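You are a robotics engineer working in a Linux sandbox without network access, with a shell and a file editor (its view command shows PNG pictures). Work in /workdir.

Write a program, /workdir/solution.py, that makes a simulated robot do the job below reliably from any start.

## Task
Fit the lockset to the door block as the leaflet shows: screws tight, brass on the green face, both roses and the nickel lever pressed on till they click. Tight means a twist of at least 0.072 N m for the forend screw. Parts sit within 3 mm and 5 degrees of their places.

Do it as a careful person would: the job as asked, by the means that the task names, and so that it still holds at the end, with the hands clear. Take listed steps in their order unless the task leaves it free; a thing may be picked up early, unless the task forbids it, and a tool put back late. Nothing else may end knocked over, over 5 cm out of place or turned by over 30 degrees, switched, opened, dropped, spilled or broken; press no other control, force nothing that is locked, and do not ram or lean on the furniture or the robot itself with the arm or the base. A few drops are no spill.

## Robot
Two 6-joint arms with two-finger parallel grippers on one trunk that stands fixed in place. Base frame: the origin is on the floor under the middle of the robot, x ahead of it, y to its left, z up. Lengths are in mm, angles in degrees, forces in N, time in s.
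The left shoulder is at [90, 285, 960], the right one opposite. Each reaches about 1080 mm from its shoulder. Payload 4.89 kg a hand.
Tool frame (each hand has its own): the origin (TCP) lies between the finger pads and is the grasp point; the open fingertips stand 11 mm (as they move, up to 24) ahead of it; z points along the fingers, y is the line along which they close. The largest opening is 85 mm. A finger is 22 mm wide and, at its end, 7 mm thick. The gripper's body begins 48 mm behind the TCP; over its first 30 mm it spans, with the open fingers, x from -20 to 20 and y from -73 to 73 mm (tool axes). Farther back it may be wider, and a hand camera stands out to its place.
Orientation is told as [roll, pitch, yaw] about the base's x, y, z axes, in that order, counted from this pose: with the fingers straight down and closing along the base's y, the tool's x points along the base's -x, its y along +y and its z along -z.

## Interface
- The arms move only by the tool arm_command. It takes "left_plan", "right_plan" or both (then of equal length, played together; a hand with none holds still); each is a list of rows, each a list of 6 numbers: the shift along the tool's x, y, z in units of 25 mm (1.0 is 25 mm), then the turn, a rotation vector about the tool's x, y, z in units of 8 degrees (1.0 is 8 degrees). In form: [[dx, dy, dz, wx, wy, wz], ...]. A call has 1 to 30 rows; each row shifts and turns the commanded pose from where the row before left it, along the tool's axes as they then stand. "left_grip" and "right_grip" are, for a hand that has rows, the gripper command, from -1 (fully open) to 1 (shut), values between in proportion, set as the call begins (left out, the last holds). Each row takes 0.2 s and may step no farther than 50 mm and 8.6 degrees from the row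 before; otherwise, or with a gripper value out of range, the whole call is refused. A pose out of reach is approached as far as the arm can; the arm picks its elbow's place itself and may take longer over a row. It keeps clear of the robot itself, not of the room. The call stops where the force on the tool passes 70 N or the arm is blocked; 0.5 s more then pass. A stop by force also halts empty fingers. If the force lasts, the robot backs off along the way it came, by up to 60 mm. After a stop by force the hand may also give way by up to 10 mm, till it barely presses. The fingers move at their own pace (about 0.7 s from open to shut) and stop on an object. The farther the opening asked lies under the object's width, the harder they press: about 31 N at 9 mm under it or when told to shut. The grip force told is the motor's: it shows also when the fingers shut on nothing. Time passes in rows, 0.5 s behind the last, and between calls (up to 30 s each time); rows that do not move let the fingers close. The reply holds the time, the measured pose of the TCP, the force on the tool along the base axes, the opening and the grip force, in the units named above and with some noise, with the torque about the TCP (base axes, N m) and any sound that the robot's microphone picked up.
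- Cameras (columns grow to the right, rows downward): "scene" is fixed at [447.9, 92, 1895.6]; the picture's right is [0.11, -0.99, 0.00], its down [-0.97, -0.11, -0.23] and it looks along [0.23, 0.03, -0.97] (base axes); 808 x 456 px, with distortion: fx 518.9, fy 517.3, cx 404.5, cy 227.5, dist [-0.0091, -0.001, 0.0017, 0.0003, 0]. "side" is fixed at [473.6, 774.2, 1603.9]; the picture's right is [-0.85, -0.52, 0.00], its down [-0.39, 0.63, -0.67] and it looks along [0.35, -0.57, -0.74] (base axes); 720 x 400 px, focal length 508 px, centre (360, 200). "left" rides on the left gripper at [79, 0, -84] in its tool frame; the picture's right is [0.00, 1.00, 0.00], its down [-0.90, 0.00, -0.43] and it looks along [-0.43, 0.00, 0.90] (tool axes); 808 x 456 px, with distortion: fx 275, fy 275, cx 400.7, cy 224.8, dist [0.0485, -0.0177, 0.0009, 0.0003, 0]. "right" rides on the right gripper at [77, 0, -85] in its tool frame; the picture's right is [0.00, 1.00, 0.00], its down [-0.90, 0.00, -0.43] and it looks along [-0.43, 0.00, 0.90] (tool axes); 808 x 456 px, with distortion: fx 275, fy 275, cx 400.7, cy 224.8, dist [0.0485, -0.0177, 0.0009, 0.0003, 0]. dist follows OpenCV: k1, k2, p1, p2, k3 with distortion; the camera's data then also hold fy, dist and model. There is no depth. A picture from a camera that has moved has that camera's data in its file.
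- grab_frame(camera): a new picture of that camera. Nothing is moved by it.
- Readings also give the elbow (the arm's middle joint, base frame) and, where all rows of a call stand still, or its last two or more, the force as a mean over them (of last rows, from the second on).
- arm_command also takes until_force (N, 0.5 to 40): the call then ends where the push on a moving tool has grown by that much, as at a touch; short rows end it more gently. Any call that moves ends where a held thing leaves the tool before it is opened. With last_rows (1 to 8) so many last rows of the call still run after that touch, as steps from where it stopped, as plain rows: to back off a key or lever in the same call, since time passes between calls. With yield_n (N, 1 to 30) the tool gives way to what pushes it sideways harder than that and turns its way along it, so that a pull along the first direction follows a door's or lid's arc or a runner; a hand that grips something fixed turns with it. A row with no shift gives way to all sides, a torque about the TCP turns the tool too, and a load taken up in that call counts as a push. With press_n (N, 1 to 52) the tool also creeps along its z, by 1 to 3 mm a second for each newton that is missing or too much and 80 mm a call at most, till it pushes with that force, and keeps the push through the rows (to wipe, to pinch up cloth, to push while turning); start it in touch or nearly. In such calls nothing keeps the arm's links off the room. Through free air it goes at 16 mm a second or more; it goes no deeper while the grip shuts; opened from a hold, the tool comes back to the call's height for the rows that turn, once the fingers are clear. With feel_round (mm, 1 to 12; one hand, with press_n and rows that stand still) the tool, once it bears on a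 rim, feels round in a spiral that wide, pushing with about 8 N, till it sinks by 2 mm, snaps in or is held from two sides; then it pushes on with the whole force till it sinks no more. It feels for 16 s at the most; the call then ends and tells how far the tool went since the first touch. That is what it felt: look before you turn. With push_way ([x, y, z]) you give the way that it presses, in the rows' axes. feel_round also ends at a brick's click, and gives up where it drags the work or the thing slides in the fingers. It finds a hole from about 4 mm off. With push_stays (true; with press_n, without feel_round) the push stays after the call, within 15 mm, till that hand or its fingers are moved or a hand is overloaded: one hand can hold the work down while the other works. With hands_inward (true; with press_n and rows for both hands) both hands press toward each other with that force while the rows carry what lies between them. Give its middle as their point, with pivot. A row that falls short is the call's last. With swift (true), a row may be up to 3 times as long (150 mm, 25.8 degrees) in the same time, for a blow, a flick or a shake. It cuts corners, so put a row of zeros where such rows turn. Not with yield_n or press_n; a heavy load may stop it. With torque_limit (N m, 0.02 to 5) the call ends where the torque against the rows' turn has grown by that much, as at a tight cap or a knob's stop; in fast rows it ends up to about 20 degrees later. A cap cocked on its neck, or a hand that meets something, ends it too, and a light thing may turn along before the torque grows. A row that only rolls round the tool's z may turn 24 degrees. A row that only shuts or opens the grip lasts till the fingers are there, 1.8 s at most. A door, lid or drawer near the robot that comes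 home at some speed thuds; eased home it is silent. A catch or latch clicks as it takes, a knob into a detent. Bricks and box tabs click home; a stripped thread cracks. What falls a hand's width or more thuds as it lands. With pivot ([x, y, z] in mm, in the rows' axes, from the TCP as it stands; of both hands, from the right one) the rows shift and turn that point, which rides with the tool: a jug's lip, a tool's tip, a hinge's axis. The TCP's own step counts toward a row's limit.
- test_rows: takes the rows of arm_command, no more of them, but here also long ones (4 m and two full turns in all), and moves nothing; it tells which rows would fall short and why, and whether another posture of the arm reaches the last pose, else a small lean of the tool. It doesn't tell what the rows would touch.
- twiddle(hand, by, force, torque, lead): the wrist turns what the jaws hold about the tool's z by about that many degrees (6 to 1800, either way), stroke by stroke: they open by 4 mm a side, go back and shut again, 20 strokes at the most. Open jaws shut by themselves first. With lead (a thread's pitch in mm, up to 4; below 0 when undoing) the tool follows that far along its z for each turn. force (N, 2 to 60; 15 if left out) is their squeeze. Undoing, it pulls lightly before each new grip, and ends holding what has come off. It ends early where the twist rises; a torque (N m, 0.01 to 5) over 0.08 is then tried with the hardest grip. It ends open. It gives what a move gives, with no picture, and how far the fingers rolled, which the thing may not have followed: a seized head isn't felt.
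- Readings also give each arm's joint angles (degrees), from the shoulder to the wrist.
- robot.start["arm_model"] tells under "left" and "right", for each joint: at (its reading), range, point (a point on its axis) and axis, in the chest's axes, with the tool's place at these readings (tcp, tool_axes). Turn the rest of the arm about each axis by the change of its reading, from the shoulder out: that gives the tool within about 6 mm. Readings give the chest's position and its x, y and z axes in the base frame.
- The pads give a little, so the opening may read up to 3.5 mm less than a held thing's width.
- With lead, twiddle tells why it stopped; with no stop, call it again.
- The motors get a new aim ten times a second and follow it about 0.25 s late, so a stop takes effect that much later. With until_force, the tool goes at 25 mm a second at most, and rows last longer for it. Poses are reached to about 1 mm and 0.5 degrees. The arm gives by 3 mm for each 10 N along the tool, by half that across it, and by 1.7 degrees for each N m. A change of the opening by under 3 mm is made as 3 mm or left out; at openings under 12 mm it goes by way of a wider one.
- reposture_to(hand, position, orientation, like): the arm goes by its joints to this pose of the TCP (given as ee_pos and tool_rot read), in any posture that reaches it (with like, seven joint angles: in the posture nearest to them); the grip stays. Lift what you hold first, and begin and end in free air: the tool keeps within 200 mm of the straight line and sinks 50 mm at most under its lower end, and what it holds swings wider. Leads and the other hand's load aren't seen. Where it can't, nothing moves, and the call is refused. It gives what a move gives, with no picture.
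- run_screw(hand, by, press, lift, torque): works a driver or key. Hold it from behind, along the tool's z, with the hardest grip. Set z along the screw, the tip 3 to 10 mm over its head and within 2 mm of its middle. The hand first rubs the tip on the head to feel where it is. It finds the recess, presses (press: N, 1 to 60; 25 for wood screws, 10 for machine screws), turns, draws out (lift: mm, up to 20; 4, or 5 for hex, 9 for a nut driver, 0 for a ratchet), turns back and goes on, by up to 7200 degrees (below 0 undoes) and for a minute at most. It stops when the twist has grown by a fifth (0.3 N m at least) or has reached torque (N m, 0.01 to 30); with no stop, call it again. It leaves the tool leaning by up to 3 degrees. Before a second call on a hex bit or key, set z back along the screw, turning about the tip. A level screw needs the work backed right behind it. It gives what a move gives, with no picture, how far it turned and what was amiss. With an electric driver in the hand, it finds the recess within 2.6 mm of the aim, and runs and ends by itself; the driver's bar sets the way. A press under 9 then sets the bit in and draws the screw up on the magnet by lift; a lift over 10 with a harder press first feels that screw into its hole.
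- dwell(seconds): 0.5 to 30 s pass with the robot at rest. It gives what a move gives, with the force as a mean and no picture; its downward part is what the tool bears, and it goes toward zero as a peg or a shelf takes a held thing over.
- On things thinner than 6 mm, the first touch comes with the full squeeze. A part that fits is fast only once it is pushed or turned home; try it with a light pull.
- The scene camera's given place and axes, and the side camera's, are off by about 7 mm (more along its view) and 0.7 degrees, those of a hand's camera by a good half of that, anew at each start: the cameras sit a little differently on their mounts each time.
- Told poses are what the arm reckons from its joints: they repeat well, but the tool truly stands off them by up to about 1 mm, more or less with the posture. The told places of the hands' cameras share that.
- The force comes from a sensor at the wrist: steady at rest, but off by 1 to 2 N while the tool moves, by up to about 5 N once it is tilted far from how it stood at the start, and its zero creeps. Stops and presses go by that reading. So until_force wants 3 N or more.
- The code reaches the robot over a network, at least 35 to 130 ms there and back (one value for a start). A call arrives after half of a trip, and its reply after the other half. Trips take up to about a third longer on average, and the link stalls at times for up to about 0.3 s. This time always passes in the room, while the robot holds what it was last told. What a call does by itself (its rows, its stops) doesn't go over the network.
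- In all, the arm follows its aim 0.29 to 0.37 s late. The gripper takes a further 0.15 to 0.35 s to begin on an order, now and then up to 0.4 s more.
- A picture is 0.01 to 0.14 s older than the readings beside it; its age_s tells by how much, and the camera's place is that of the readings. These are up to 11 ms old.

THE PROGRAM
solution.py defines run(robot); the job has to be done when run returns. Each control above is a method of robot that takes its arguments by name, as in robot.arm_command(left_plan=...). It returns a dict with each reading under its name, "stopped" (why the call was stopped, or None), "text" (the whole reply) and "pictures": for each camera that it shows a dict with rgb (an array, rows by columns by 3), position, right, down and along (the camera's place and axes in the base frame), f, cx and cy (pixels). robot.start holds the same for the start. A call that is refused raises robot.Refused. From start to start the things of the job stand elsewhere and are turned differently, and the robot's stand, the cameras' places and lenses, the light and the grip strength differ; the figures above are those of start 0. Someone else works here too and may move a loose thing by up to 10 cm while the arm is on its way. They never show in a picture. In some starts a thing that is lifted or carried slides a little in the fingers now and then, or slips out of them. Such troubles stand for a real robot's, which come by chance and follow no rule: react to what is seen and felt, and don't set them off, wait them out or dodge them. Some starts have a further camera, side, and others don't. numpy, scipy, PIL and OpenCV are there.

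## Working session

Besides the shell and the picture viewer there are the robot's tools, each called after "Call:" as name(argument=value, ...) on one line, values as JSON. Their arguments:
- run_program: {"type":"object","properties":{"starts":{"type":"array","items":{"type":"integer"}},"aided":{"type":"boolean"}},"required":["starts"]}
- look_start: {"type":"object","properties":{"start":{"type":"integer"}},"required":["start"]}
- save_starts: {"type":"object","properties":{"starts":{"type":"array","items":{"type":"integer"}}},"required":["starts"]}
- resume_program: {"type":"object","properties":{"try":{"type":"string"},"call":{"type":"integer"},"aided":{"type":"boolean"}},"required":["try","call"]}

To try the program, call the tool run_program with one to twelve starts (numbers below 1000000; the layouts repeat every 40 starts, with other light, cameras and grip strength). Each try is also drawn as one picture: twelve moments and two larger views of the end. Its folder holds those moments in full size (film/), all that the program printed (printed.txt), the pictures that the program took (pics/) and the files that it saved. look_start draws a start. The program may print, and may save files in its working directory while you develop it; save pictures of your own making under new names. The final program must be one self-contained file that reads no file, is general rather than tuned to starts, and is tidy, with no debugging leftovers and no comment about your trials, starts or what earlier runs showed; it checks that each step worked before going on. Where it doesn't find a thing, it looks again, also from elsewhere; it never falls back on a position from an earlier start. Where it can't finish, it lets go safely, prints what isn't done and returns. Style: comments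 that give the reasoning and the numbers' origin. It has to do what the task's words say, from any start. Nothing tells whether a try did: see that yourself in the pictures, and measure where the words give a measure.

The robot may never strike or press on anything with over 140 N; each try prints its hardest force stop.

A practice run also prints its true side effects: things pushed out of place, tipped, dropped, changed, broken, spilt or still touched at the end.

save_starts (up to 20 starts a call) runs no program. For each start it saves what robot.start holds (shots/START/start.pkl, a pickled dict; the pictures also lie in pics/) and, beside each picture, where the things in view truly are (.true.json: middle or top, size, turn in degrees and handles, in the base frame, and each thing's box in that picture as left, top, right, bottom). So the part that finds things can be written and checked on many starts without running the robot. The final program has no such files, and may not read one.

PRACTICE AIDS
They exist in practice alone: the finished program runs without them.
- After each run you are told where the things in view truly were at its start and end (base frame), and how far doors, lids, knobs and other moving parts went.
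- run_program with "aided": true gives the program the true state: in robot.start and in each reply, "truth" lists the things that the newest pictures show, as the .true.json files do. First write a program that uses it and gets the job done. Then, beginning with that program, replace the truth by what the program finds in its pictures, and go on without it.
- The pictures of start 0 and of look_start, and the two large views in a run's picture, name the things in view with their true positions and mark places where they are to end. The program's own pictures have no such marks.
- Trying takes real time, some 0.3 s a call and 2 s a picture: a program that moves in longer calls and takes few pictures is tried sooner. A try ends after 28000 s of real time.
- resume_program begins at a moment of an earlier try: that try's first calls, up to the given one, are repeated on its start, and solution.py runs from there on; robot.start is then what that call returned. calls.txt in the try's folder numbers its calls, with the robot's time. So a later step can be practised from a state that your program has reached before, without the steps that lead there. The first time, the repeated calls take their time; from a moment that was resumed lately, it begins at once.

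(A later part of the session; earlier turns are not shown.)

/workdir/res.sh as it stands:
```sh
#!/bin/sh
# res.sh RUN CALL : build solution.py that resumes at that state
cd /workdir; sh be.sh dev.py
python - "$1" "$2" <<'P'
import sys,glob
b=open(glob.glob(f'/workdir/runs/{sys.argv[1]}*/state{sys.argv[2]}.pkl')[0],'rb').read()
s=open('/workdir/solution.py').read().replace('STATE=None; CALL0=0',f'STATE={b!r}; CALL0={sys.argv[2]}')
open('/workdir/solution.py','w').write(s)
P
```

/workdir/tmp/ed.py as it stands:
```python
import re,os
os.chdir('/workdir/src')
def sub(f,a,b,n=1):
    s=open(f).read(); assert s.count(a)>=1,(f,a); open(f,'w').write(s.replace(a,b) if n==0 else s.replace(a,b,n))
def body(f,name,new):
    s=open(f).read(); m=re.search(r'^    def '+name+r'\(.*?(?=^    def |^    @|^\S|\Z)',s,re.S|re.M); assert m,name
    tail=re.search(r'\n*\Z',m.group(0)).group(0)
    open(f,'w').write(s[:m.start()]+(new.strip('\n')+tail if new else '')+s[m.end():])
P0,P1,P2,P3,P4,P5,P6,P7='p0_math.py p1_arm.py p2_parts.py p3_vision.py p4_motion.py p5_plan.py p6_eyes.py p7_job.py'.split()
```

```bash
cd /workdir; cut -c1-230 runs/035_start0/log.txt
```

```text
  83    188 > fit_part far forend screw
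  83    188  chain 15.7 r
  83    188  chain 10.1 l
  83    188  chain 3.9 l
  83    188  chain 16.8 r
  83    188  > clear_way far forend screw
  83    188  chain 15.7 r
  83    188  > take far forend screw right G(w9 z[-0.97, 0.0, -0.24] f1) [ 748.4 -109.3  724.5]
  86    200   refit tool block c0 [pic0r] Fit([ 935.7 -211.3  720.7] 0.93 n88) 
  86    200   refit drilled block c1 [pic0r] Fit([680.6 -50.2 719.5] 0.98 n207) E[ 0.6 -0.2 -0.5]
  86    200    cand ['0.68@[884.  12.]', '0.45@[883.  12.]']
  86    200   refit nickel rose c2 [pic0r] Fit([883.3  12.1 720.2] 0.69 n50) E[1.3 0.1 0.2]
  86    200    cand ['0.59@[ 562. -134.]', '0.55@[ 562. -160.]', '0.43@[ 702. -151.]', '0.40@[ 677. -152.]']
  86    200   refit nickel lever c3 [pic0r] Fit([ 684.4 -174.8  729.3] 0.59 n49) E[1.1 0.4 0.3]
  86    200    cand ['0.59@[ 748. -119.]', '0.35@[ 752. -116.]']
  86    200   refit far forend screw c4 [pic0r] Fit([ 748.4 -110.5  724.4] 0.69 n53) E[ 1.6 -0.2  0. ]
  88    204   settle [-0.5  0.1  0.2  0.  -0.2  0.3] None
  89    206   * r [ 747.6 -106.   746.3] F [-0.9, -0.8, 0.3] T 0.03 op 16.4 stopped in row 6 (right hand): TOUCH
  91    208   grip right 0 = 8.8
  92    210  chain 15.7 r
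  92    210  > insert far forend screw
  92    210   > aim far forend screw
  96    219    reg c5 pic1l 0.89 n414 [ 0.2 -0.1  0.   0.2  0.1 -0.2]
  96    219    reg c6 pic2r 0.81 n242 [ 0.7 -1.5 -0.8 -0.   0.2  0.1]
  96    219    gauge c7 [pic1l pic2r] 0.84 n81 step [ 0.1  0.3  0.8 -0.   2.1 -0. ] rel [ 1.8  2.6 34.8 -0.4  2.   0.2] E[1.  1.  0.8]
  99    226   settle [ 0.1 -0.2  0.3 -0.1 -0.2  0.1] None
 100    228    * r [832.4 112.3 918.7] F [2.2, 1.8, -1.3] T 0.12 op 8.8 stopped in row 7 (right hand): TOUCH
 100    228   push far forend screw [838.3 132.4 904.8] 4 = 7.5
 101    230   grip right 16.8 = 16.9
 102    231  > fasten far forend screw
 102    231   > tighten far forend screw
 102    231    over_screw far forend screw = [left [838.9 130.9 927.8] 0.0]
 105    242    reg c8 pic3l 0.92 n708 [ 0.3  0.2 -0.3 -0.  -0.  -0. ]
 108    246    settle [-0.1 -0.4 -0.4  0.  -0.  -0.2] None
 109    248    * l [839.1 131.2 932.2] F [0.2, 0.1, 0.0] T 0.01 op 0.0 stopped in row 6 (left hand): TOUCH
 111    250    settle [-0.2 -0.7 -0.   0.   0.1  0.3] None
 112    312    * l [838.4 130.7 927. ] F [0.1, 0.5, -0.7] T -0.03 op 14.3 fingers rolled: 900.0 | strokes: 7
 115    316    settle [-0.   0.2  0.1 -0.4 -0.4  0.3] None
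 116    318    * l [838.6 131.  930.3] F [-0.2, 0.6, 0.1] T -0.02 op 0.0 stopped in row 7 (left hand): TOUCH
 118    321    settle [ 0.2 -0.2  0.1  0.1 -0.3 -0.2] None
 119    382    * l [838.  130.7 925. ] F [0.1, 0.6, -0.8] T -0.01 op 14.3 fingers rolled: 900.0 | strokes: 7
 123    387    settle [ 0.5 -0.5  0.3 -0.1 -0.1 -0.4] None
 124    390    * l [839.  131.6 928.2] F [0.4, 0.0, 0.1] T -0.02 op 0.0 stopped in row 8 (left hand): TOUCH
 128    395    settle [-0.4 -0.3  0.1 -0.1 -0.   0.1] None
 129    438    * l [838.4 130.8 924. ] F [-0.4, 0.2, -1.1] T -0.01 op 14.3 fingers rolled: 365.0 | strokes: 6 | stopped: the twist at the wrist rose to the torque asked for
 132    443    settle [ 0.3 -0.2  0.5  0.  -0.   0.2] None
 134    447   > inspect far forend screw
 136    450    reg c9 pic4l 0.84 n766 [ 0.1  0.3  0.2 -0.1 -0.  -0.1]
 138    456    reg c10 pic5l 0.88 n549 [-0.   0.6  0.1  0.1 -0.   0.1]
 138    456   inspect c11 0.7 0.65 n48 E[0.9 0.9 0.7] []
 138    456 > fit_part near forend screw
 138    456  > clear_way near forend screw
 138    456  chain 10.1 l
 138    456  > take near forend screw left G(w9 z[-0.99, 0.0, -0.11] f1) [738.8 227.8 724.8]
 140    461    cand ['0.35@[915. 104.]']
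 140    461   refit nickel rose c12 [pic6l] Fit([882.6  13.  720.3] 0.00 n0) E[0.6 0.9 0.3]
 140    461   refit brass rose c13 [pic6l] Fit([661.6 219.4 720.3] 0.87 n27) E[0.6 0.4 0.3]
 140    461    cand ['0.65@[741. 232.]', '0.50@[746. 235.]']
 140    461   refit near forend screw c14 [pic6l] Fit([737.4 227.9 724.8] 0.71 n54) E[0.1 0.  0.4]
 143    466   settle [ 0.1  0.5  0.5 -0.2  0.3  0.1] None
 144    468   * l [734.3 225.6 744. ] F [-0.4, 0.3, -0.7] T -0.03 op 16.4 stopped in row 7 (left hand): TOUCH
 146    470   grip left 0 = 8.8
 147    472  chain 10.1 l
 147    472  > insert near forend screw
 147    472   > aim near forend screw
 151    483    reg c15 pic7r 0.78 n485 [ 0.2 -0.3 -1.5 -0.4  0.  -0.1]
 151    483    reg c16 pic8l 0.84 n361 [ 0.6 -0.1 -0.2 -0.1 -0.  -0.1]
 151    483    gauge c17 [pic7r pic8l] 0.74 n67 step [ 1.6 -0.4  0.6 -0.5  1.   0. ] rel [ 0.9 -0.7 34.  -0.3  1.  -0. ] E[1.  0.8 0.1]
 155    493   settle [-0.1  0.1  0.   0.6 -0.4 -0.6] None
 156    495    * l [689.2 143.7 915.1] F [0.9, -0.1, -0.2] T -0.12 op 8.8 stopped in row 7 (left hand): TOUCH
 156    495   push near forend screw [702.3 131.  904.3] 4 = 4.7
 157    497   grip left 16.8 = 16.9
 158    498  > fasten near forend screw
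 158    498   > tighten near forend screw
 158    498    over_screw near forend screw = [left [702.9 130.9 927.8] 0.0]
 160    504    reg c18 pic9l 0.90 n615 [ 0.2  0.3 -0.2 -0.   0.1 -0. ]
 164    509    settle [ 0.1  0.4 -0.3  0.2 -0.3 -0.2] None
 165    511    * l [702.6 130.7 932.1] F [-0.6, 0.5, 0.7] T -0.02 op 0.0 stopped in row 6 (left hand): TOUCH
 167    514    settle [-0.1 -0.1  0.5  0.2  0.2 -0.2] None
 168    575    * l [701.6 130.5 927. ] F [-0.5, 0.5, -1.0] T -0.03 op 14.3 fingers rolled: 900.0 | strokes: 7
 171    580    settle [ 0.1 -0.   0.5  0.4  0.  -0.2] None
 172    581    * l [702.7 130.7 930.3] F [-0.2, 0.3, -0.1] T 0.02 op 0.0 stopped in row 6 (left hand): TOUCH
 174    584    settle [-0.6 -0.2 -0.3  0.4 -0.4 -0.2] None
 175    645    * l [701.9 130.6 925.7] F [-0.2, 0.2, -0.9] T -0.03 op 14.8 fingers rolled: 900.0 | strokes: 7
 180    651    settle [ 0.7 -0.4 -0.   0.3 -0.1 -0.3] None
 181    653    * l [703.  131.  928.1] F [0.3, 0.4, 0.1] T 0.01 op 0.0 stopped in row 8 (left hand): TOUCH
 183    656    settle [ 0.4 -0.4  0.3 -0.2  0.1  0.2] None
 184    703    * l [702.  130.4 924.2] F [-0.5, 0.8, -0.8] T -0.01 op 14.8 fingers rolled: 380.0 | strokes: 6 | stopped: the twist at the wrist rose to the torque asked for
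 187    709    settle [ 0.6 -0.1 -0.5  0.1 -0.1  0. ] None
 188    711    * l [703.3 130.6 927.3] F [-0.4, 1.0, 0.4] T 0.01 op 0.0 stopped in row 8 (left hand): TOUCH
 189    712   > inspect near forend screw
 191    716    reg c19 pic10l 0.82 n1121 [ 0.2  0.1  0.1 -0.1 -0.  -0.1]
 193    722    reg c20 pic11l 0.87 n682 [ 0.4  0.1  0.1 -0.1  0.1  0.1]
 193    722   inspect c21 -1.0 0.67 n36 E[ 0.9  0.9 -1. ] []
 193    722 > fit_part nickel rose
 193    722  > clear_way nickel rose
 193    722  chain 21.1 r
 193    722  > take nickel rose right G(w52 z[0.57, 0.0, -0.82] f1) [882.6  13.  720.3]
 196    734   refit nickel rose c22 [pic12r] Fit([883.7  13.1 720.8] 0.79 n148) E[1.7 1.1 0.8]
 199    739   grip right 0 = 51.5
 200    741  chain 21.1 r
 200    741  > insert nickel rose
 200    741   > aim nickel rose
 204    751    reg c23 pic13l 0.85 n1457 [ 0.1 -0.4  0.3 -0.1 -0.1 -0. ]
 204    751    reg c24 pic14r 0.74 n599 [-1.   0.5  1.2 -0.   0.1 -0.1]
 204    751    gauge c25 [pic13l pic14r] 0.84 n228 step [-0.2  0.9 -1.1 -0.   0.2 -0.2] rel [ 0.1 -0.6 21.1 -0.2  0.  -0. ] E[ 0.8  0.7 -0. ]
 207    761   settle [-0.3 -0.1  0.3 -0.1 -0.3  0.6] None
 208    762    * r [798.6  80.7 845.3] F [1.4, -0.3, -4.7] T 0.01 op 51.5 stopped in row 5 (right hand): TOUCH
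 208    762   push nickel rose [801.4 110.  844.6] 8 = 1.5
 209    764   push nickel rose [801.4 110.  844.6] 24.0 = -1.8
 210    766   grip right 63.6 = 64.0
 211    768  > fasten nickel rose
 211    768   > press_home nickel rose
 211    768    > press_on nickel rose right 36.0
 213    776     * r [799.9  70.8 845.6] F [2.3, 0.7, -2.7] T 0.11 op 22.1 stopped in row 10 (right hand): TOUCH
 214    779     * r [800.6  72.8 846.7] F [-6.8, -36.5, -1.9] T 0.35 op 19.5 heard: snap
 216    782   > inspect nickel rose
 218    786    reg c26 pic15r 0.80 n1545 [ 0.  -0.2  0.3  0.1  0.2 -0.2]
 220    792    reg c27 pic16r 0.80 n1014 [-0.7  0.6  0.  -0.1  0.2  0. ]
 220    792   inspect c28 0.4 0.74 n196 E[1.  0.4 0.5] [[800.0, 103.0, 843.0]]
 220    792 > fit_part thumbturn cylinder
 220    792  > clear_way thumbturn cylinder
 220    792  chain 21.0 r
 220    792  > take thumbturn cylinder right G(w27 z[0.0, -0.64, -0.77] f1) [620.9  72.5 766.2]
 222    796   refit drilled block c29 [pic17r] Fit([683.1 -51.  719.2] 0.95 n142) E[ 3.1 -1.  -0.8]
 222    796   refit brass rose c30 [pic17r] Fit([663.4 219.9 720.6] 0.91 n72) E[2.4 0.9 0.6]
 222    796   refit thumbturn cylinder c31 [pic17r] Fit([620.7  72.  767.6] 0.76 n152) E[0.7 0.  1.6]
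 225    801   grip right 0 = 28.1
 226    803  chain 21.0 r
 226    803  > insert thumbturn cylinder
 226    803   > aim thumbturn cylinder
 230    814    reg c32 pic18l 0.77 n843 [ 0.9  0.7  0.1 -0.1 -0.1 -0.2]
 230    814    reg c33 pic19r 0.80 n960 [ 0.7 -0.2  0.5 -0.4  0.  -0.2]
 230    814    gauge c34 [pic18l pic19r] 0.69 n458 step [-0.1  0.2 -0.5  0.7  0.   2.2] rel [ 0.6 -0.  59.4  0.1  0.2  1.8] E[0.6 0.4 0.5]
 234    824   settle [-0.3 -0.1 -0.1  0.1  0.1 -0.2] None
 235    827    * r [743.7  71.1 850.7] F [0.5, 2.2, -2.0] T 0.17 op 28.1 stopped in row 15 (right hand): TOUCH
 235    827   push thumbturn cylinder [743.2 109.3 843.7] 8 = 0.5
 236    829    * r [743.7  71.1 850.5] F [1.5, 1.2, -1.4] T 0.19 op 28.1 stopped in row 3 (right hand): TOUCH
 236    829   push thumbturn cylinder [743.2 109.3 843.7] 14 = 0.5
 237    830   grip right 39 = 39.3
 238    831  > fasten thumbturn cylinder
 238    831   > inspect thumbturn cylinder
 240    834    reg c35 pic20r 0.85 n1752 [ 0.2  0.1  0.2 -0.3  0.  -0.1]
 242    839    reg c36 pic21r 0.80 n1228 [-0.3 -0.4  0.2 -0.2  0.  -0.1]
 242    839   inspect c37 0.5 0.60 n242 E[-0.1  0.3  1.5] [[744.0, 117.0, 842.0]]
 242    839 > fit_part brass rose
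 242    839  > clear_way brass rose
 242    839  chain 21.1 l
 242    839  > take brass rose left G(w52 z[0.57, 0.0, -0.82] f1) [661.8 219.8 720.3]
 245    849    cand ['0.38@[543.  87.]', '0.37@[496. 106.]', '0.37@[543.  58.]']
 245    849   refit drilled block c38 [pic22l] Fit([681.2 -48.7 719.7] 0.00 n0) E[ 1.1  1.3 -0.3]
 245    849   refit brass rose c39 [pic22l] Fit([660.9 219.1 719.9] 0.88 n148) E[-0.1  0.1 -0.1]
 248    855   grip left 0 = 51.5
 249    856  chain 21.1 l
 249    856  > insert brass rose
 249    856   > aim brass rose
 255    872    reg c40 pic23r 0.87 n729 [-1.1 -0.2 -0.4  0.1 -0.8  0.1]
 255    872    reg c41 pic24l 0.82 n1256 [ 0.6 -0.2 -0.3  0.1  0.3 -0. ]
 255    872    gauge c42 [pic23r pic24l] 0.78 n214 step [-0.5 -0.4  0.5  0.3 -0.3  0.1] rel [-1.3 -0.8 21.5  0.  -0.4 -0.1] E[0.2 0.5 0.3]
 260    885   settle [ 0.5 -0.  -0.2 -0.1  0.3 -0.3] None
 261    886    * l [801.6 181.  844.9] F [-1.1, 2.3, -1.8] T 0.03 op 51.5 stopped in row 5 (left hand): TOUCH
 261    886   push brass rose [801.2 153.4 843. ] 8 = 1.5
 262    888    * l [801.4 177.9 845. ] F [-5.4, 16.8, -1.7] T -0.13 op 51.5 heard: snap
 262    888   push brass rose [801.2 153.4 843. ] 24.0 = -1.6
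 263    890   grip left 63.6 = 63.7
 264    892  > fasten brass rose
 264    892   > inspect brass rose
 266    894    reg c43 pic25l 0.80 n1370 [ 0.2 -0.1  0.   0.1  0.3 -0.1]
 268    900    reg c44 pic26l 0.78 n1176 [ 0.1 -0.   0.4  0.  -0.1 -0.1]
 268    900   inspect c45 0.2 0.85 n196 E[0.9 1.2 0.5] [[800.0, 157.0, 843.0]]
 268    900 > fit_part brass lever
 268    900  > clear_way brass lever
 270    903   refit slotted block c46 [pic27l] Fit([842.7 339.2 720. ] 0.97 n108) E[ 0.6  1.3 -0. ]
 270    903   > slide slotted block arr arr
 270    903    > take slotted block left G(w60 z[0.0, 0.0, -1.0] f1) [842.7 339.2 720. ]
 272    908     refit slotted block c47 [pic28l] Fit([843.4 339.3 720.1] 0.96 n148) E[1.3 1.3 0.1]
 275    914     grip left 0 = 60.1
 277    917    > put slotted block [840.4 368.7 721.3]
 278    918     * l [785.9 358.  761.1] F [0.0, 1.2, -2.8] T 0.0 op 60.1 stopped in row 3 (left hand): TOUCH
 279    919     grip left 72 = 72.3
 282    925    refit slotted block c48 [pic29l] Fit([840.1 368.9 720.2] 0.97 n106) E[1.  0.8 0.2]
 282    925  chain 0.4 lrl
 282    925  > take brass lever left G(w18 z[0.0, 1.0, 0.0] f0) [617.4 385.2 729.9]
 284    927   refit brass lever c49 [pic30l] Fit([617.1 385.8 729.1] 0.91 n285) E[0.8 0.9 0. ]
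 287    933   grip left 0 = 18.7
 288    934  chain 0.4 lrl
 288    934  > hand_over brass lever right G(w19 z[0.0, 0.0, -1.0] f0) [694.6 -47.7 855.5]
 291    942   gauge c50 [pic31l] 0.84 n261 step [-0.7  0.2  0.9  0.3  0.   0.1] rel [ -12.5  106.2 -210.9  146.1   53.7  -30. ] E[ 1.4 -0.5 -0.6]
 294    947   gauge c51 [pic32l pic33r] 0.78 n366 step [ 0.1 -2.2 -1.4 -0.7  0.1 -0.1] rel [ -13.6  108.5 -210.2  145.5   53.9  -29.4] E[-1.1  0.2  0.7]
 297    952   grip right 0 = 18.7
 298    954   grip left 30 = 29.9
 299    955  chain 11.0 rl
 299    955  > hand_over brass lever left G(w19 z[1.0, 0.0, 0.0] f1) [775.2 -62.8 862. ]
 302    968   gauge c52 [pic34r] 0.86 n93 step [-2.3  1.  -1.7 -0.1  0.6 -0.1] rel [ -20.7   22.9 -225.8  -77.3   10.5   43.9] E[2.6 1.  1.6]
 305    973   gauge c53 [pic35r pic36l] 0.74 n288 step [ 0.3 -1.3  1.7  0.9 -0.2  1.3] rel [ -20.3   24.5 -224.5  -76.2   11.8   44.6] E[1.1 1.2 1.8]
 308    978   grip left 0 = 18.7
 309    980   grip right 30.7 = 30.7
 310    981  chain 22.0 l
 310    981  > insert brass lever
 310    981   > aim brass lever
 314    991    reg c54 pic37r 0.75 n611 [ 1.1  0.7 -0.1 -0.3  0.   0.1]
 314    991    reg c55 pic38l 0.64 n24 [ 0.  0.  0. -0.  0.  0.]
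 314    991    gauge c56 [pic37r pic38l] 0.71 n407 step [ 1.1 -0.3 -0.2  0.2 -0.4 -0.5] rel [  2.   -1.1 100.5   0.1  -0.1  -0.7] E[0.5 1.1 1. ]
 318   1002   settle [ 0.3  0.  -0.3  0.   0.1  0.1] None
 319   1008    * l [800.9 203.8 855.3] F [-0.4, 2.7, -3.7] T -0.03 op 18.7 stopped in row 25 (left hand): TOUCH
 319   1008   push brass lever [800.9 163.  843.5] 8 = 0.5
 320   1010    * l [800.9 203.7 855.4] F [-0.2, 3.0, -3.5] T -0.01 op 18.7 stopped in row 3 (left hand): TOUCH
 320   1010   push brass lever [800.9 163.  843.5] 14 = 0.5
 321   1011   grip left 34.7 = 34.3
 322   1013  > fasten brass lever
 322   1013   > inspect brass lever
 324   1016    reg c57 pic39l 0.84 n929 [-0.1 -0.2  0.2 -0.  -0.1 -0. ]
 326   1021    reg c58 pic40l 0.87 n893 [-0.3 -0.   0.   0.   0.   0.1]
 326   1021   inspect c59 1.4 0.83 n206 E[0.9 2.9 1. ] [[800.0, 146.0, 797.0]]
 326   1021 > fit_part nickel lever
 326   1021  > clear_way nickel lever
 326   1021  chain 10.5 lr
 326   1021  > take nickel lever left G(w19 z[0.42, -0.91, 0.0] f0) [ 684.3 -175.4  729.2]
 328   1025   refit tool block c60 [pic41l] Fit([ 936.8 -209.5  720.5] 0.96 n48) 
 328   1025    cand ['0.72@[ 674. -224.]', '0.54@[ 665. -234.]', '0.52@[ 558. -283.]', '0.48@[ 558. -335.]']
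 328   1025   refit nickel lever c61 [pic41l] Fit([ 684.4 -174.2  730.5] 0.72 n198) E[1.  0.9 1.2]
 331   1030   grip left 0 = 18.7
 332   1032  chain 10.5 lr
 332   1032  > hand_over nickel lever right G(w19 z[0.77, 0.0, -0.64] f1) [698.    1.9 828.6]
 334   1034   gauge c62 [pic42l] 0.75 n260 step [-0.1 -0.7 -0.5 -0.6  0.3  0. ] rel [  15.2 -103.2   96.8    9.   -42.2   68.8] E[1.3 0.9 1. ]
 337   1040   gauge c63 [pic43l pic44r] 0.69 n355 step [0.3 0.5 0.4 0.8 0.2 0.5] rel [  15.  -103.4   96.8    9.4  -41.7   69.7] E[1.2 1.  1.2]
 340   1045   grip right 0 = 18.7
 341   1046   grip left 30.7 = 30.4
 342   1048  chain 22.0 r
 342   1048  > insert nickel lever
 342   1048   > aim nickel lever
 347   1063    reg c64 pic45l 0.62 n1022 [ 0.3  0.6  0.1  0.1 -0.2 -0. ]
 347   1063    reg c65 pic46r 0.82 n388 [ 0.7  0.7  0.6  0.1 -0.1 -0.1]
 347   1063    gauge c66 [pic45l pic46r] 0.74 n276 step [ 0.  -1.2  0.8 -1.7 -0.4 -0.7] rel [-0.6 -0.3 39.  -1.4 -0.3 -0.4] E[0.  0.9 0.8]
 350   1072   > press_on brass lever left 40.0
 352   1079    * l [801.6 245.  846.4] F [0.4, 2.7, -1.5] T -0.09 op 0.0 stopped in row 9 (left hand): TOUCH
 353   1082    * l [802.3 244.  848.1] F [-2.1, 40.6, -1.1] T -0.18 op 0.0 
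 354   1083   settle [-0.4  0.2  0.2 -0.1 -0.1 -0. ] None
 355   1085    * r [799.2  33.9 851.4] F [0.5, 2.0, -2.9] T 0.22 op 18.7 stopped in row 4 (right hand): TOUCH
 355   1085   push nickel lever [800.2  99.5 844.2] 8 = 19.9
 356   1088   * r [800.2  51.4 851.8] F [1.2, 1.2, -1.7] T 0.14 op 18.7 the right tool went since the first touch: [0.3, 17.3, 0.7] | stopped in row 4 (right hand): it sank and bears again, or is held from two sides; the commanded
 357   1089    * r [800.3  51.4 851.5] F [1.5, 1.5, -1.9] T 0.13 op 18.7 stopped in row 3 (right hand): TOUCH
 357   1089   push nickel lever [800.2  99.5 844.2] 8 = 2.5
 358   1091    * r [800.4  52.9 851.9] F [-0.8, 1.0, -1.0] T 0.11 op 18.7 heard: snap | stopped in row 4 (right hand): TOUCH
 358   1091   push nickel lever [800.2  99.5 844.2] 24.0 = 1.0
 359   1092   grip right 34.7 = 35.1
 360   1094  > fasten nickel lever
 362   1096   > inspect nickel lever
 365   1105    reg c67 pic47l 0.78 n1257 [-0.  -0.5  0.7  0.1 -0.2  0.2]
 367   1111    reg c68 pic48l 0.74 n902 [-0.3  0.1  0.2  0.2 -0.3 -0. ]
 367   1111   inspect c69 1.9 0.62 n278 E[-0.   0.2  1. ] [[801.0, 69.0, 797.0]]
 367   1111   > press_home nickel lever
 367   1111    > press_on brass lever left 40.0
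 370   1121     * l [801.8 244.1 846.7] F [0.2, 3.0, -0.7] T -0.03 op 0.0 stopped in row 9 (left hand): TOUCH
 371   1124     * l [802.  243.6 846.9] F [-4.3, 38.8, -0.5] T -0.17 op 0.0 
 371   1124    > press_on nickel lever right 36.0
 373   1131     * r [801.8  17.3 852.2] F [2.1, 0.7, -0.4] T 0.21 op 0.0 stopped in row 10 (right hand): TOUCH
 374   1134     * r [803.   18.2 852.2] F [-6.3, -34.6, -1.0] T 0.43 op 0.0 
 378   1139   > inspect nickel lever
 381   1147    reg c70 pic49r 0.76 n919 [-0.4  0.3  0.9  0.2 -0.4  0.1]
 383   1152    reg c71 pic50r 0.79 n1199 [ 0.3 -0.1  0.1  0.  -0.3  0. ]
 383   1152   inspect c72 1.3 0.59 n290 E[-0.   0.8  1. ] [[801.0, 69.0, 797.0]]
 384   1157 > put_back
 386   1162  refit slotted block c73 [pic51l] Fit([840.1 368.5 719.9] 0.98 n106) E[ 1.   0.5 -0.1]
```

View /workdir/runs/035_start0/film.png

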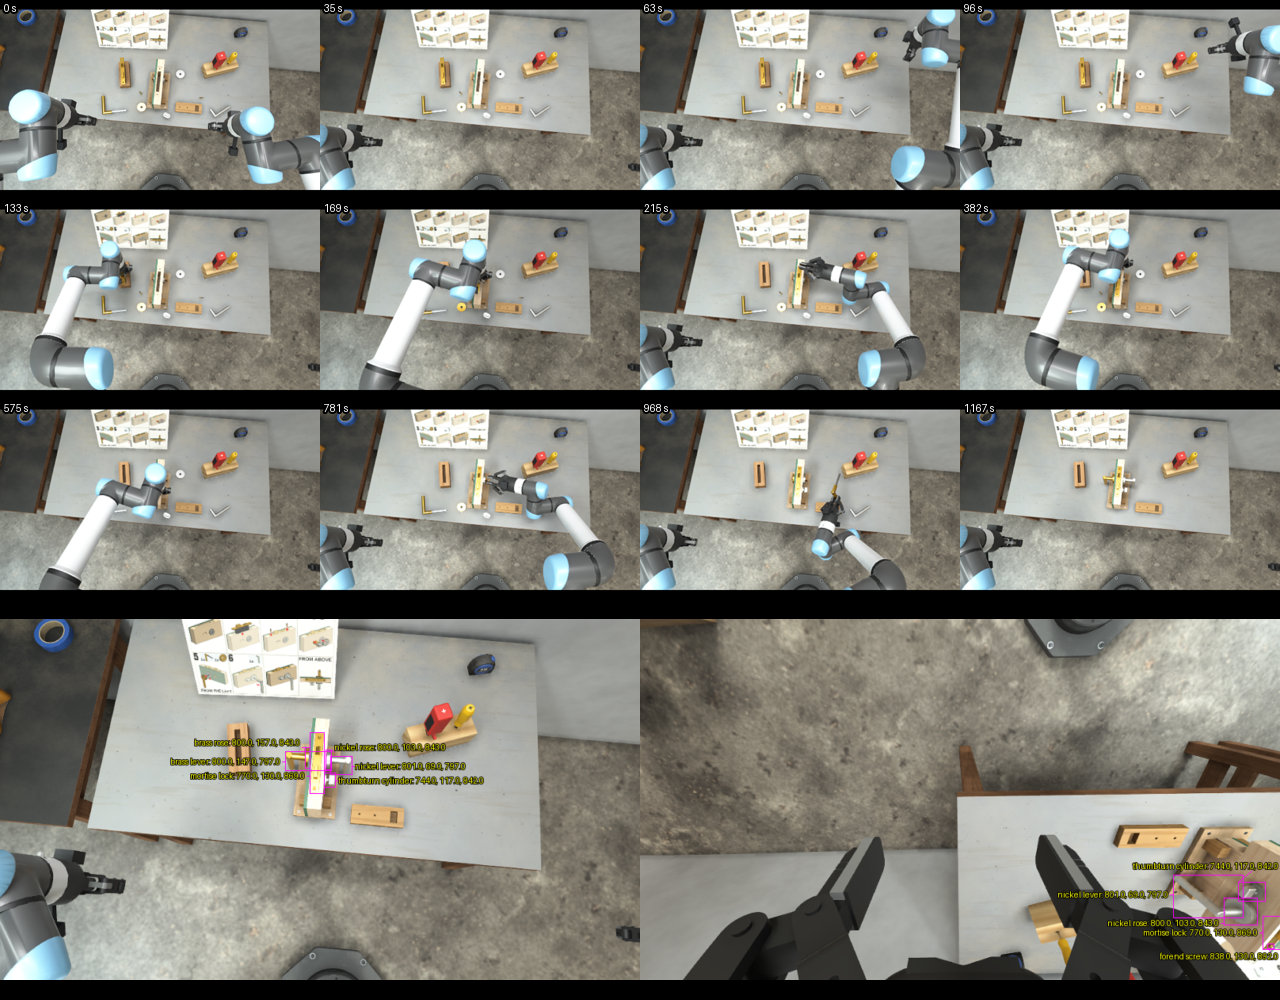

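```bash
cd /workdir; ls tmp | head -80; ls runs | tr '\n' ' '; ls runs/00[1-7]_start0/pics | head -60
```

```text
a.png
ba0.py
cal0.pkl
cal28.pkl
case.py
ed.py
kin0.py
last.sh
layouts.pkl
lib0.py
m1.py
map.py
meas.py
mont.py
o1
o2
ortho.py
pl.py
pl2.py
s0.png
s1.png
sheet0.jpg
sheet1.jpg
sheet2.jpg
sheet3.jpg
stats.py
t1.py
t10.py
t11.py
t12.py
t13.py
t2.py
t3.py
t4.py
t5.py
t6.py
t7.py
t8.py
t9.py
v.py
z1.py
z2.py
003_start2 004_start0 005_start0 006_start0 007_start0 008_start0 009_start0 010_start0 011_start0 012_start0 013_start0 014_start0 015_start0 016_start0 017_start0 018_start0 019_start0 020_start0 021_start0 022_start0 023_start0 024_start0 025_start0 026_start0 027_start0 027_start1 027_start2 027_start3 027_start4 027_start5 027_start6 027_start7 027_start8 027_start9 028_start10 028_start11 028_start12 028_start13 028_start14 028_start15 028_start16 028_start18 028_start28 028_start32 028_start34 028_start35 029_start15 029_start34 030_start0 031_start0 032_start0 033_start0 034_start0 035_start0 runs/004_start0/pics:
000_left.json
000_left.png
000_right.json
000_right.png
000_scene.json
000_scene.png
000_side.json
000_side.png
002_left.json
002_left.png
005_left.json
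005_left.png
007_left.json
007_left.png
009_left.json
009_left.png
011_left.json
011_left.png
012_scene.json
012_scene.png

runs/005_start0/pics:
000_left.json
000_left.png
000_right.json
000_right.png
000_scene.json
000_scene.png
000_side.json
000_side.png
003_left.json
003_left.png
008_left.json
008_left.png
013_left.json
013_left.png
018_left.json
018_left.png
022_left.json
022_left.png
027_left.json
027_left.png
032_left.json
032_left.png
037_left.json
037_left.png
042_left.json
042_left.png
046_right.json
046_right.png
050_right.json
050_right.png
053_right.json
053_right.png
057_right.json
057_right.png
062_right.json
062_right.png
067_right.json
```

```bash
cd /workdir; ls runs/006_start0/pics runs/007_start0/pics | grep png | tr '\n' ' '; cat tmp/mont.py; python - <<'E'
import cv2,glob,numpy as np
fs=sorted(glob.glob('/workdir/runs/00[467]_start0/pics/*_[lr]*.png'))
fs=[f for f in fs if '000_' not in f][:24]
ims=[]
for f in fs:
    im=cv2.resize(cv2.imread(f),(320,180)); cv2.putText(im,f.split('/')[3][:3]+f.split('/')[-1],(3,14),0,0.5,(255,0,255),1); ims.append(im)
while len(ims)%4: ims.append(ims[0]*0)
cv2.imwrite('/workdir/tmp/a.png',np.vstack([np.hstack(ims[i:i+4]) for i in range(0,len(ims),4)]))
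E
```

```text
000_left.png 000_right.png 000_scene.png 000_side.png 004_left.png 009_left.png 013_left.png 017_side.png 023_left.png 025_right.png 029_right.png 000_left.png 000_right.png 000_scene.png 000_side.png 031_left.png 035_left.png 038_side.png 043_left.png 045_right.png 049_right.png import sys,cv2,pickle,numpy as np
def load(f):
    if f.endswith('.pkl'):
        r=pickle.load(open(f,'rb'))
        if 'pictures' in r: r=list(r['pictures'].values())[0]
        return r['rgb'][:,:,::-1].copy()
    return cv2.imread(f)
def mont(files,crop=None,scale=1.0,cols=2,out='/workdir/tmp/a.png'):
    ims=[]
    for f in files:
        im=load(f)
        if crop: im=im[crop[1]:crop[3],crop[0]:crop[2]]
        im=cv2.resize(im,None,fx=scale,fy=scale,interpolation=cv2.INTER_CUBIC if scale>1 else cv2.INTER_AREA)
        cv2.putText(im,f.split('/')[-1][:-4],(4,16),0,0.55,(255,0,255),1)
        ims.append(im)
    H=max(i.shape[0] for i in ims);W=max(i.shape[1] for i in ims)
    ims=[cv2.copyMakeBorder(i,0,H-i.shape[0],0,W-i.shape[1],0) for i in ims]
    while len(ims)%cols: ims.append(ims[0]*0)
    cv2.imwrite(out,np.vstack([np.hstack(ims[i:i+cols]) for i in range(0,len(ims),cols)]))
if __name__=='__main__':
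    crop=None if sys.argv[1]=='-' else [int(x) for x in sys.argv[1].split(',')]
    mont(sys.argv[4:],crop,float(sys.argv[2]),int(sys.argv[3]))
```

View /workdir/tmp/a.png

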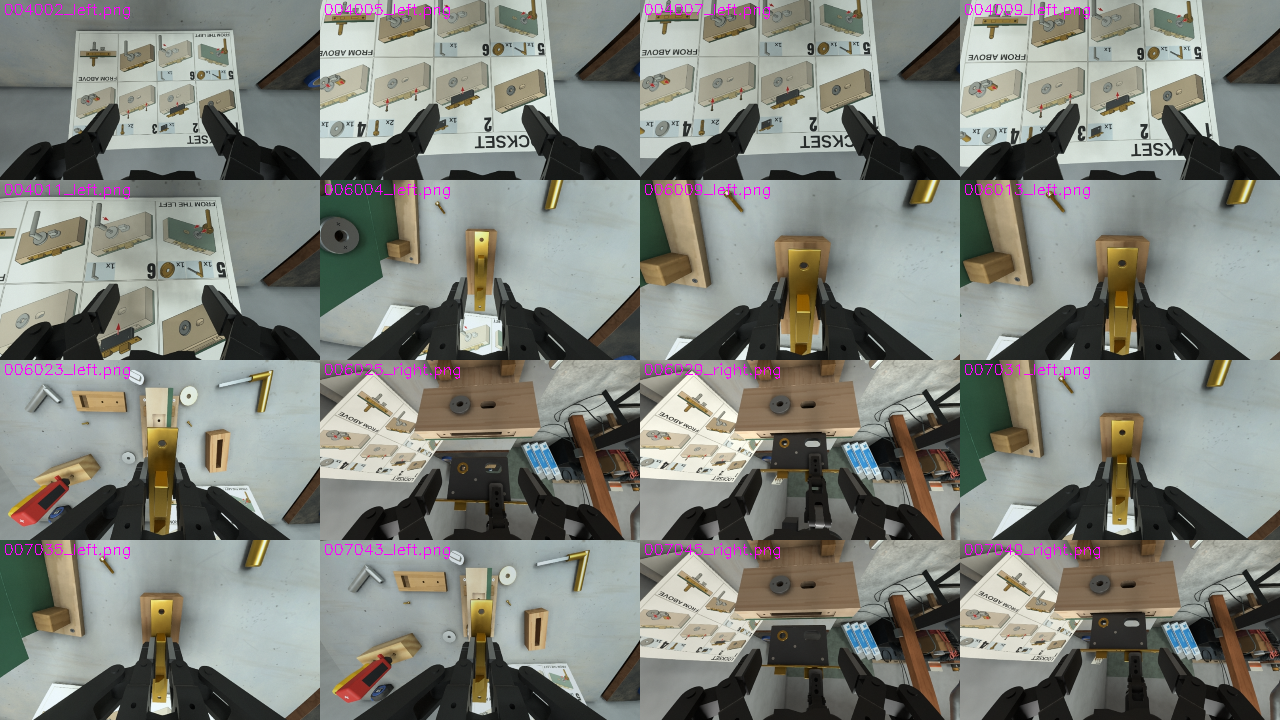

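```bash
cd /workdir; python - <<'E'
import cv2,numpy as np
a=cv2.imread('runs/004_start0/pics/009_left.png')[::-1,::-1][40:456,200:808]; b=cv2.imread('runs/004_start0/pics/011_left.png')[::-1,::-1][180:456,200:808]
cv2.imwrite('tmp/a.png',cv2.resize(np.vstack([a,b]),None,fx=1.7,fy=1.7,interpolation=cv2.INTER_CUBIC))
E
```

```text
(no output)
```

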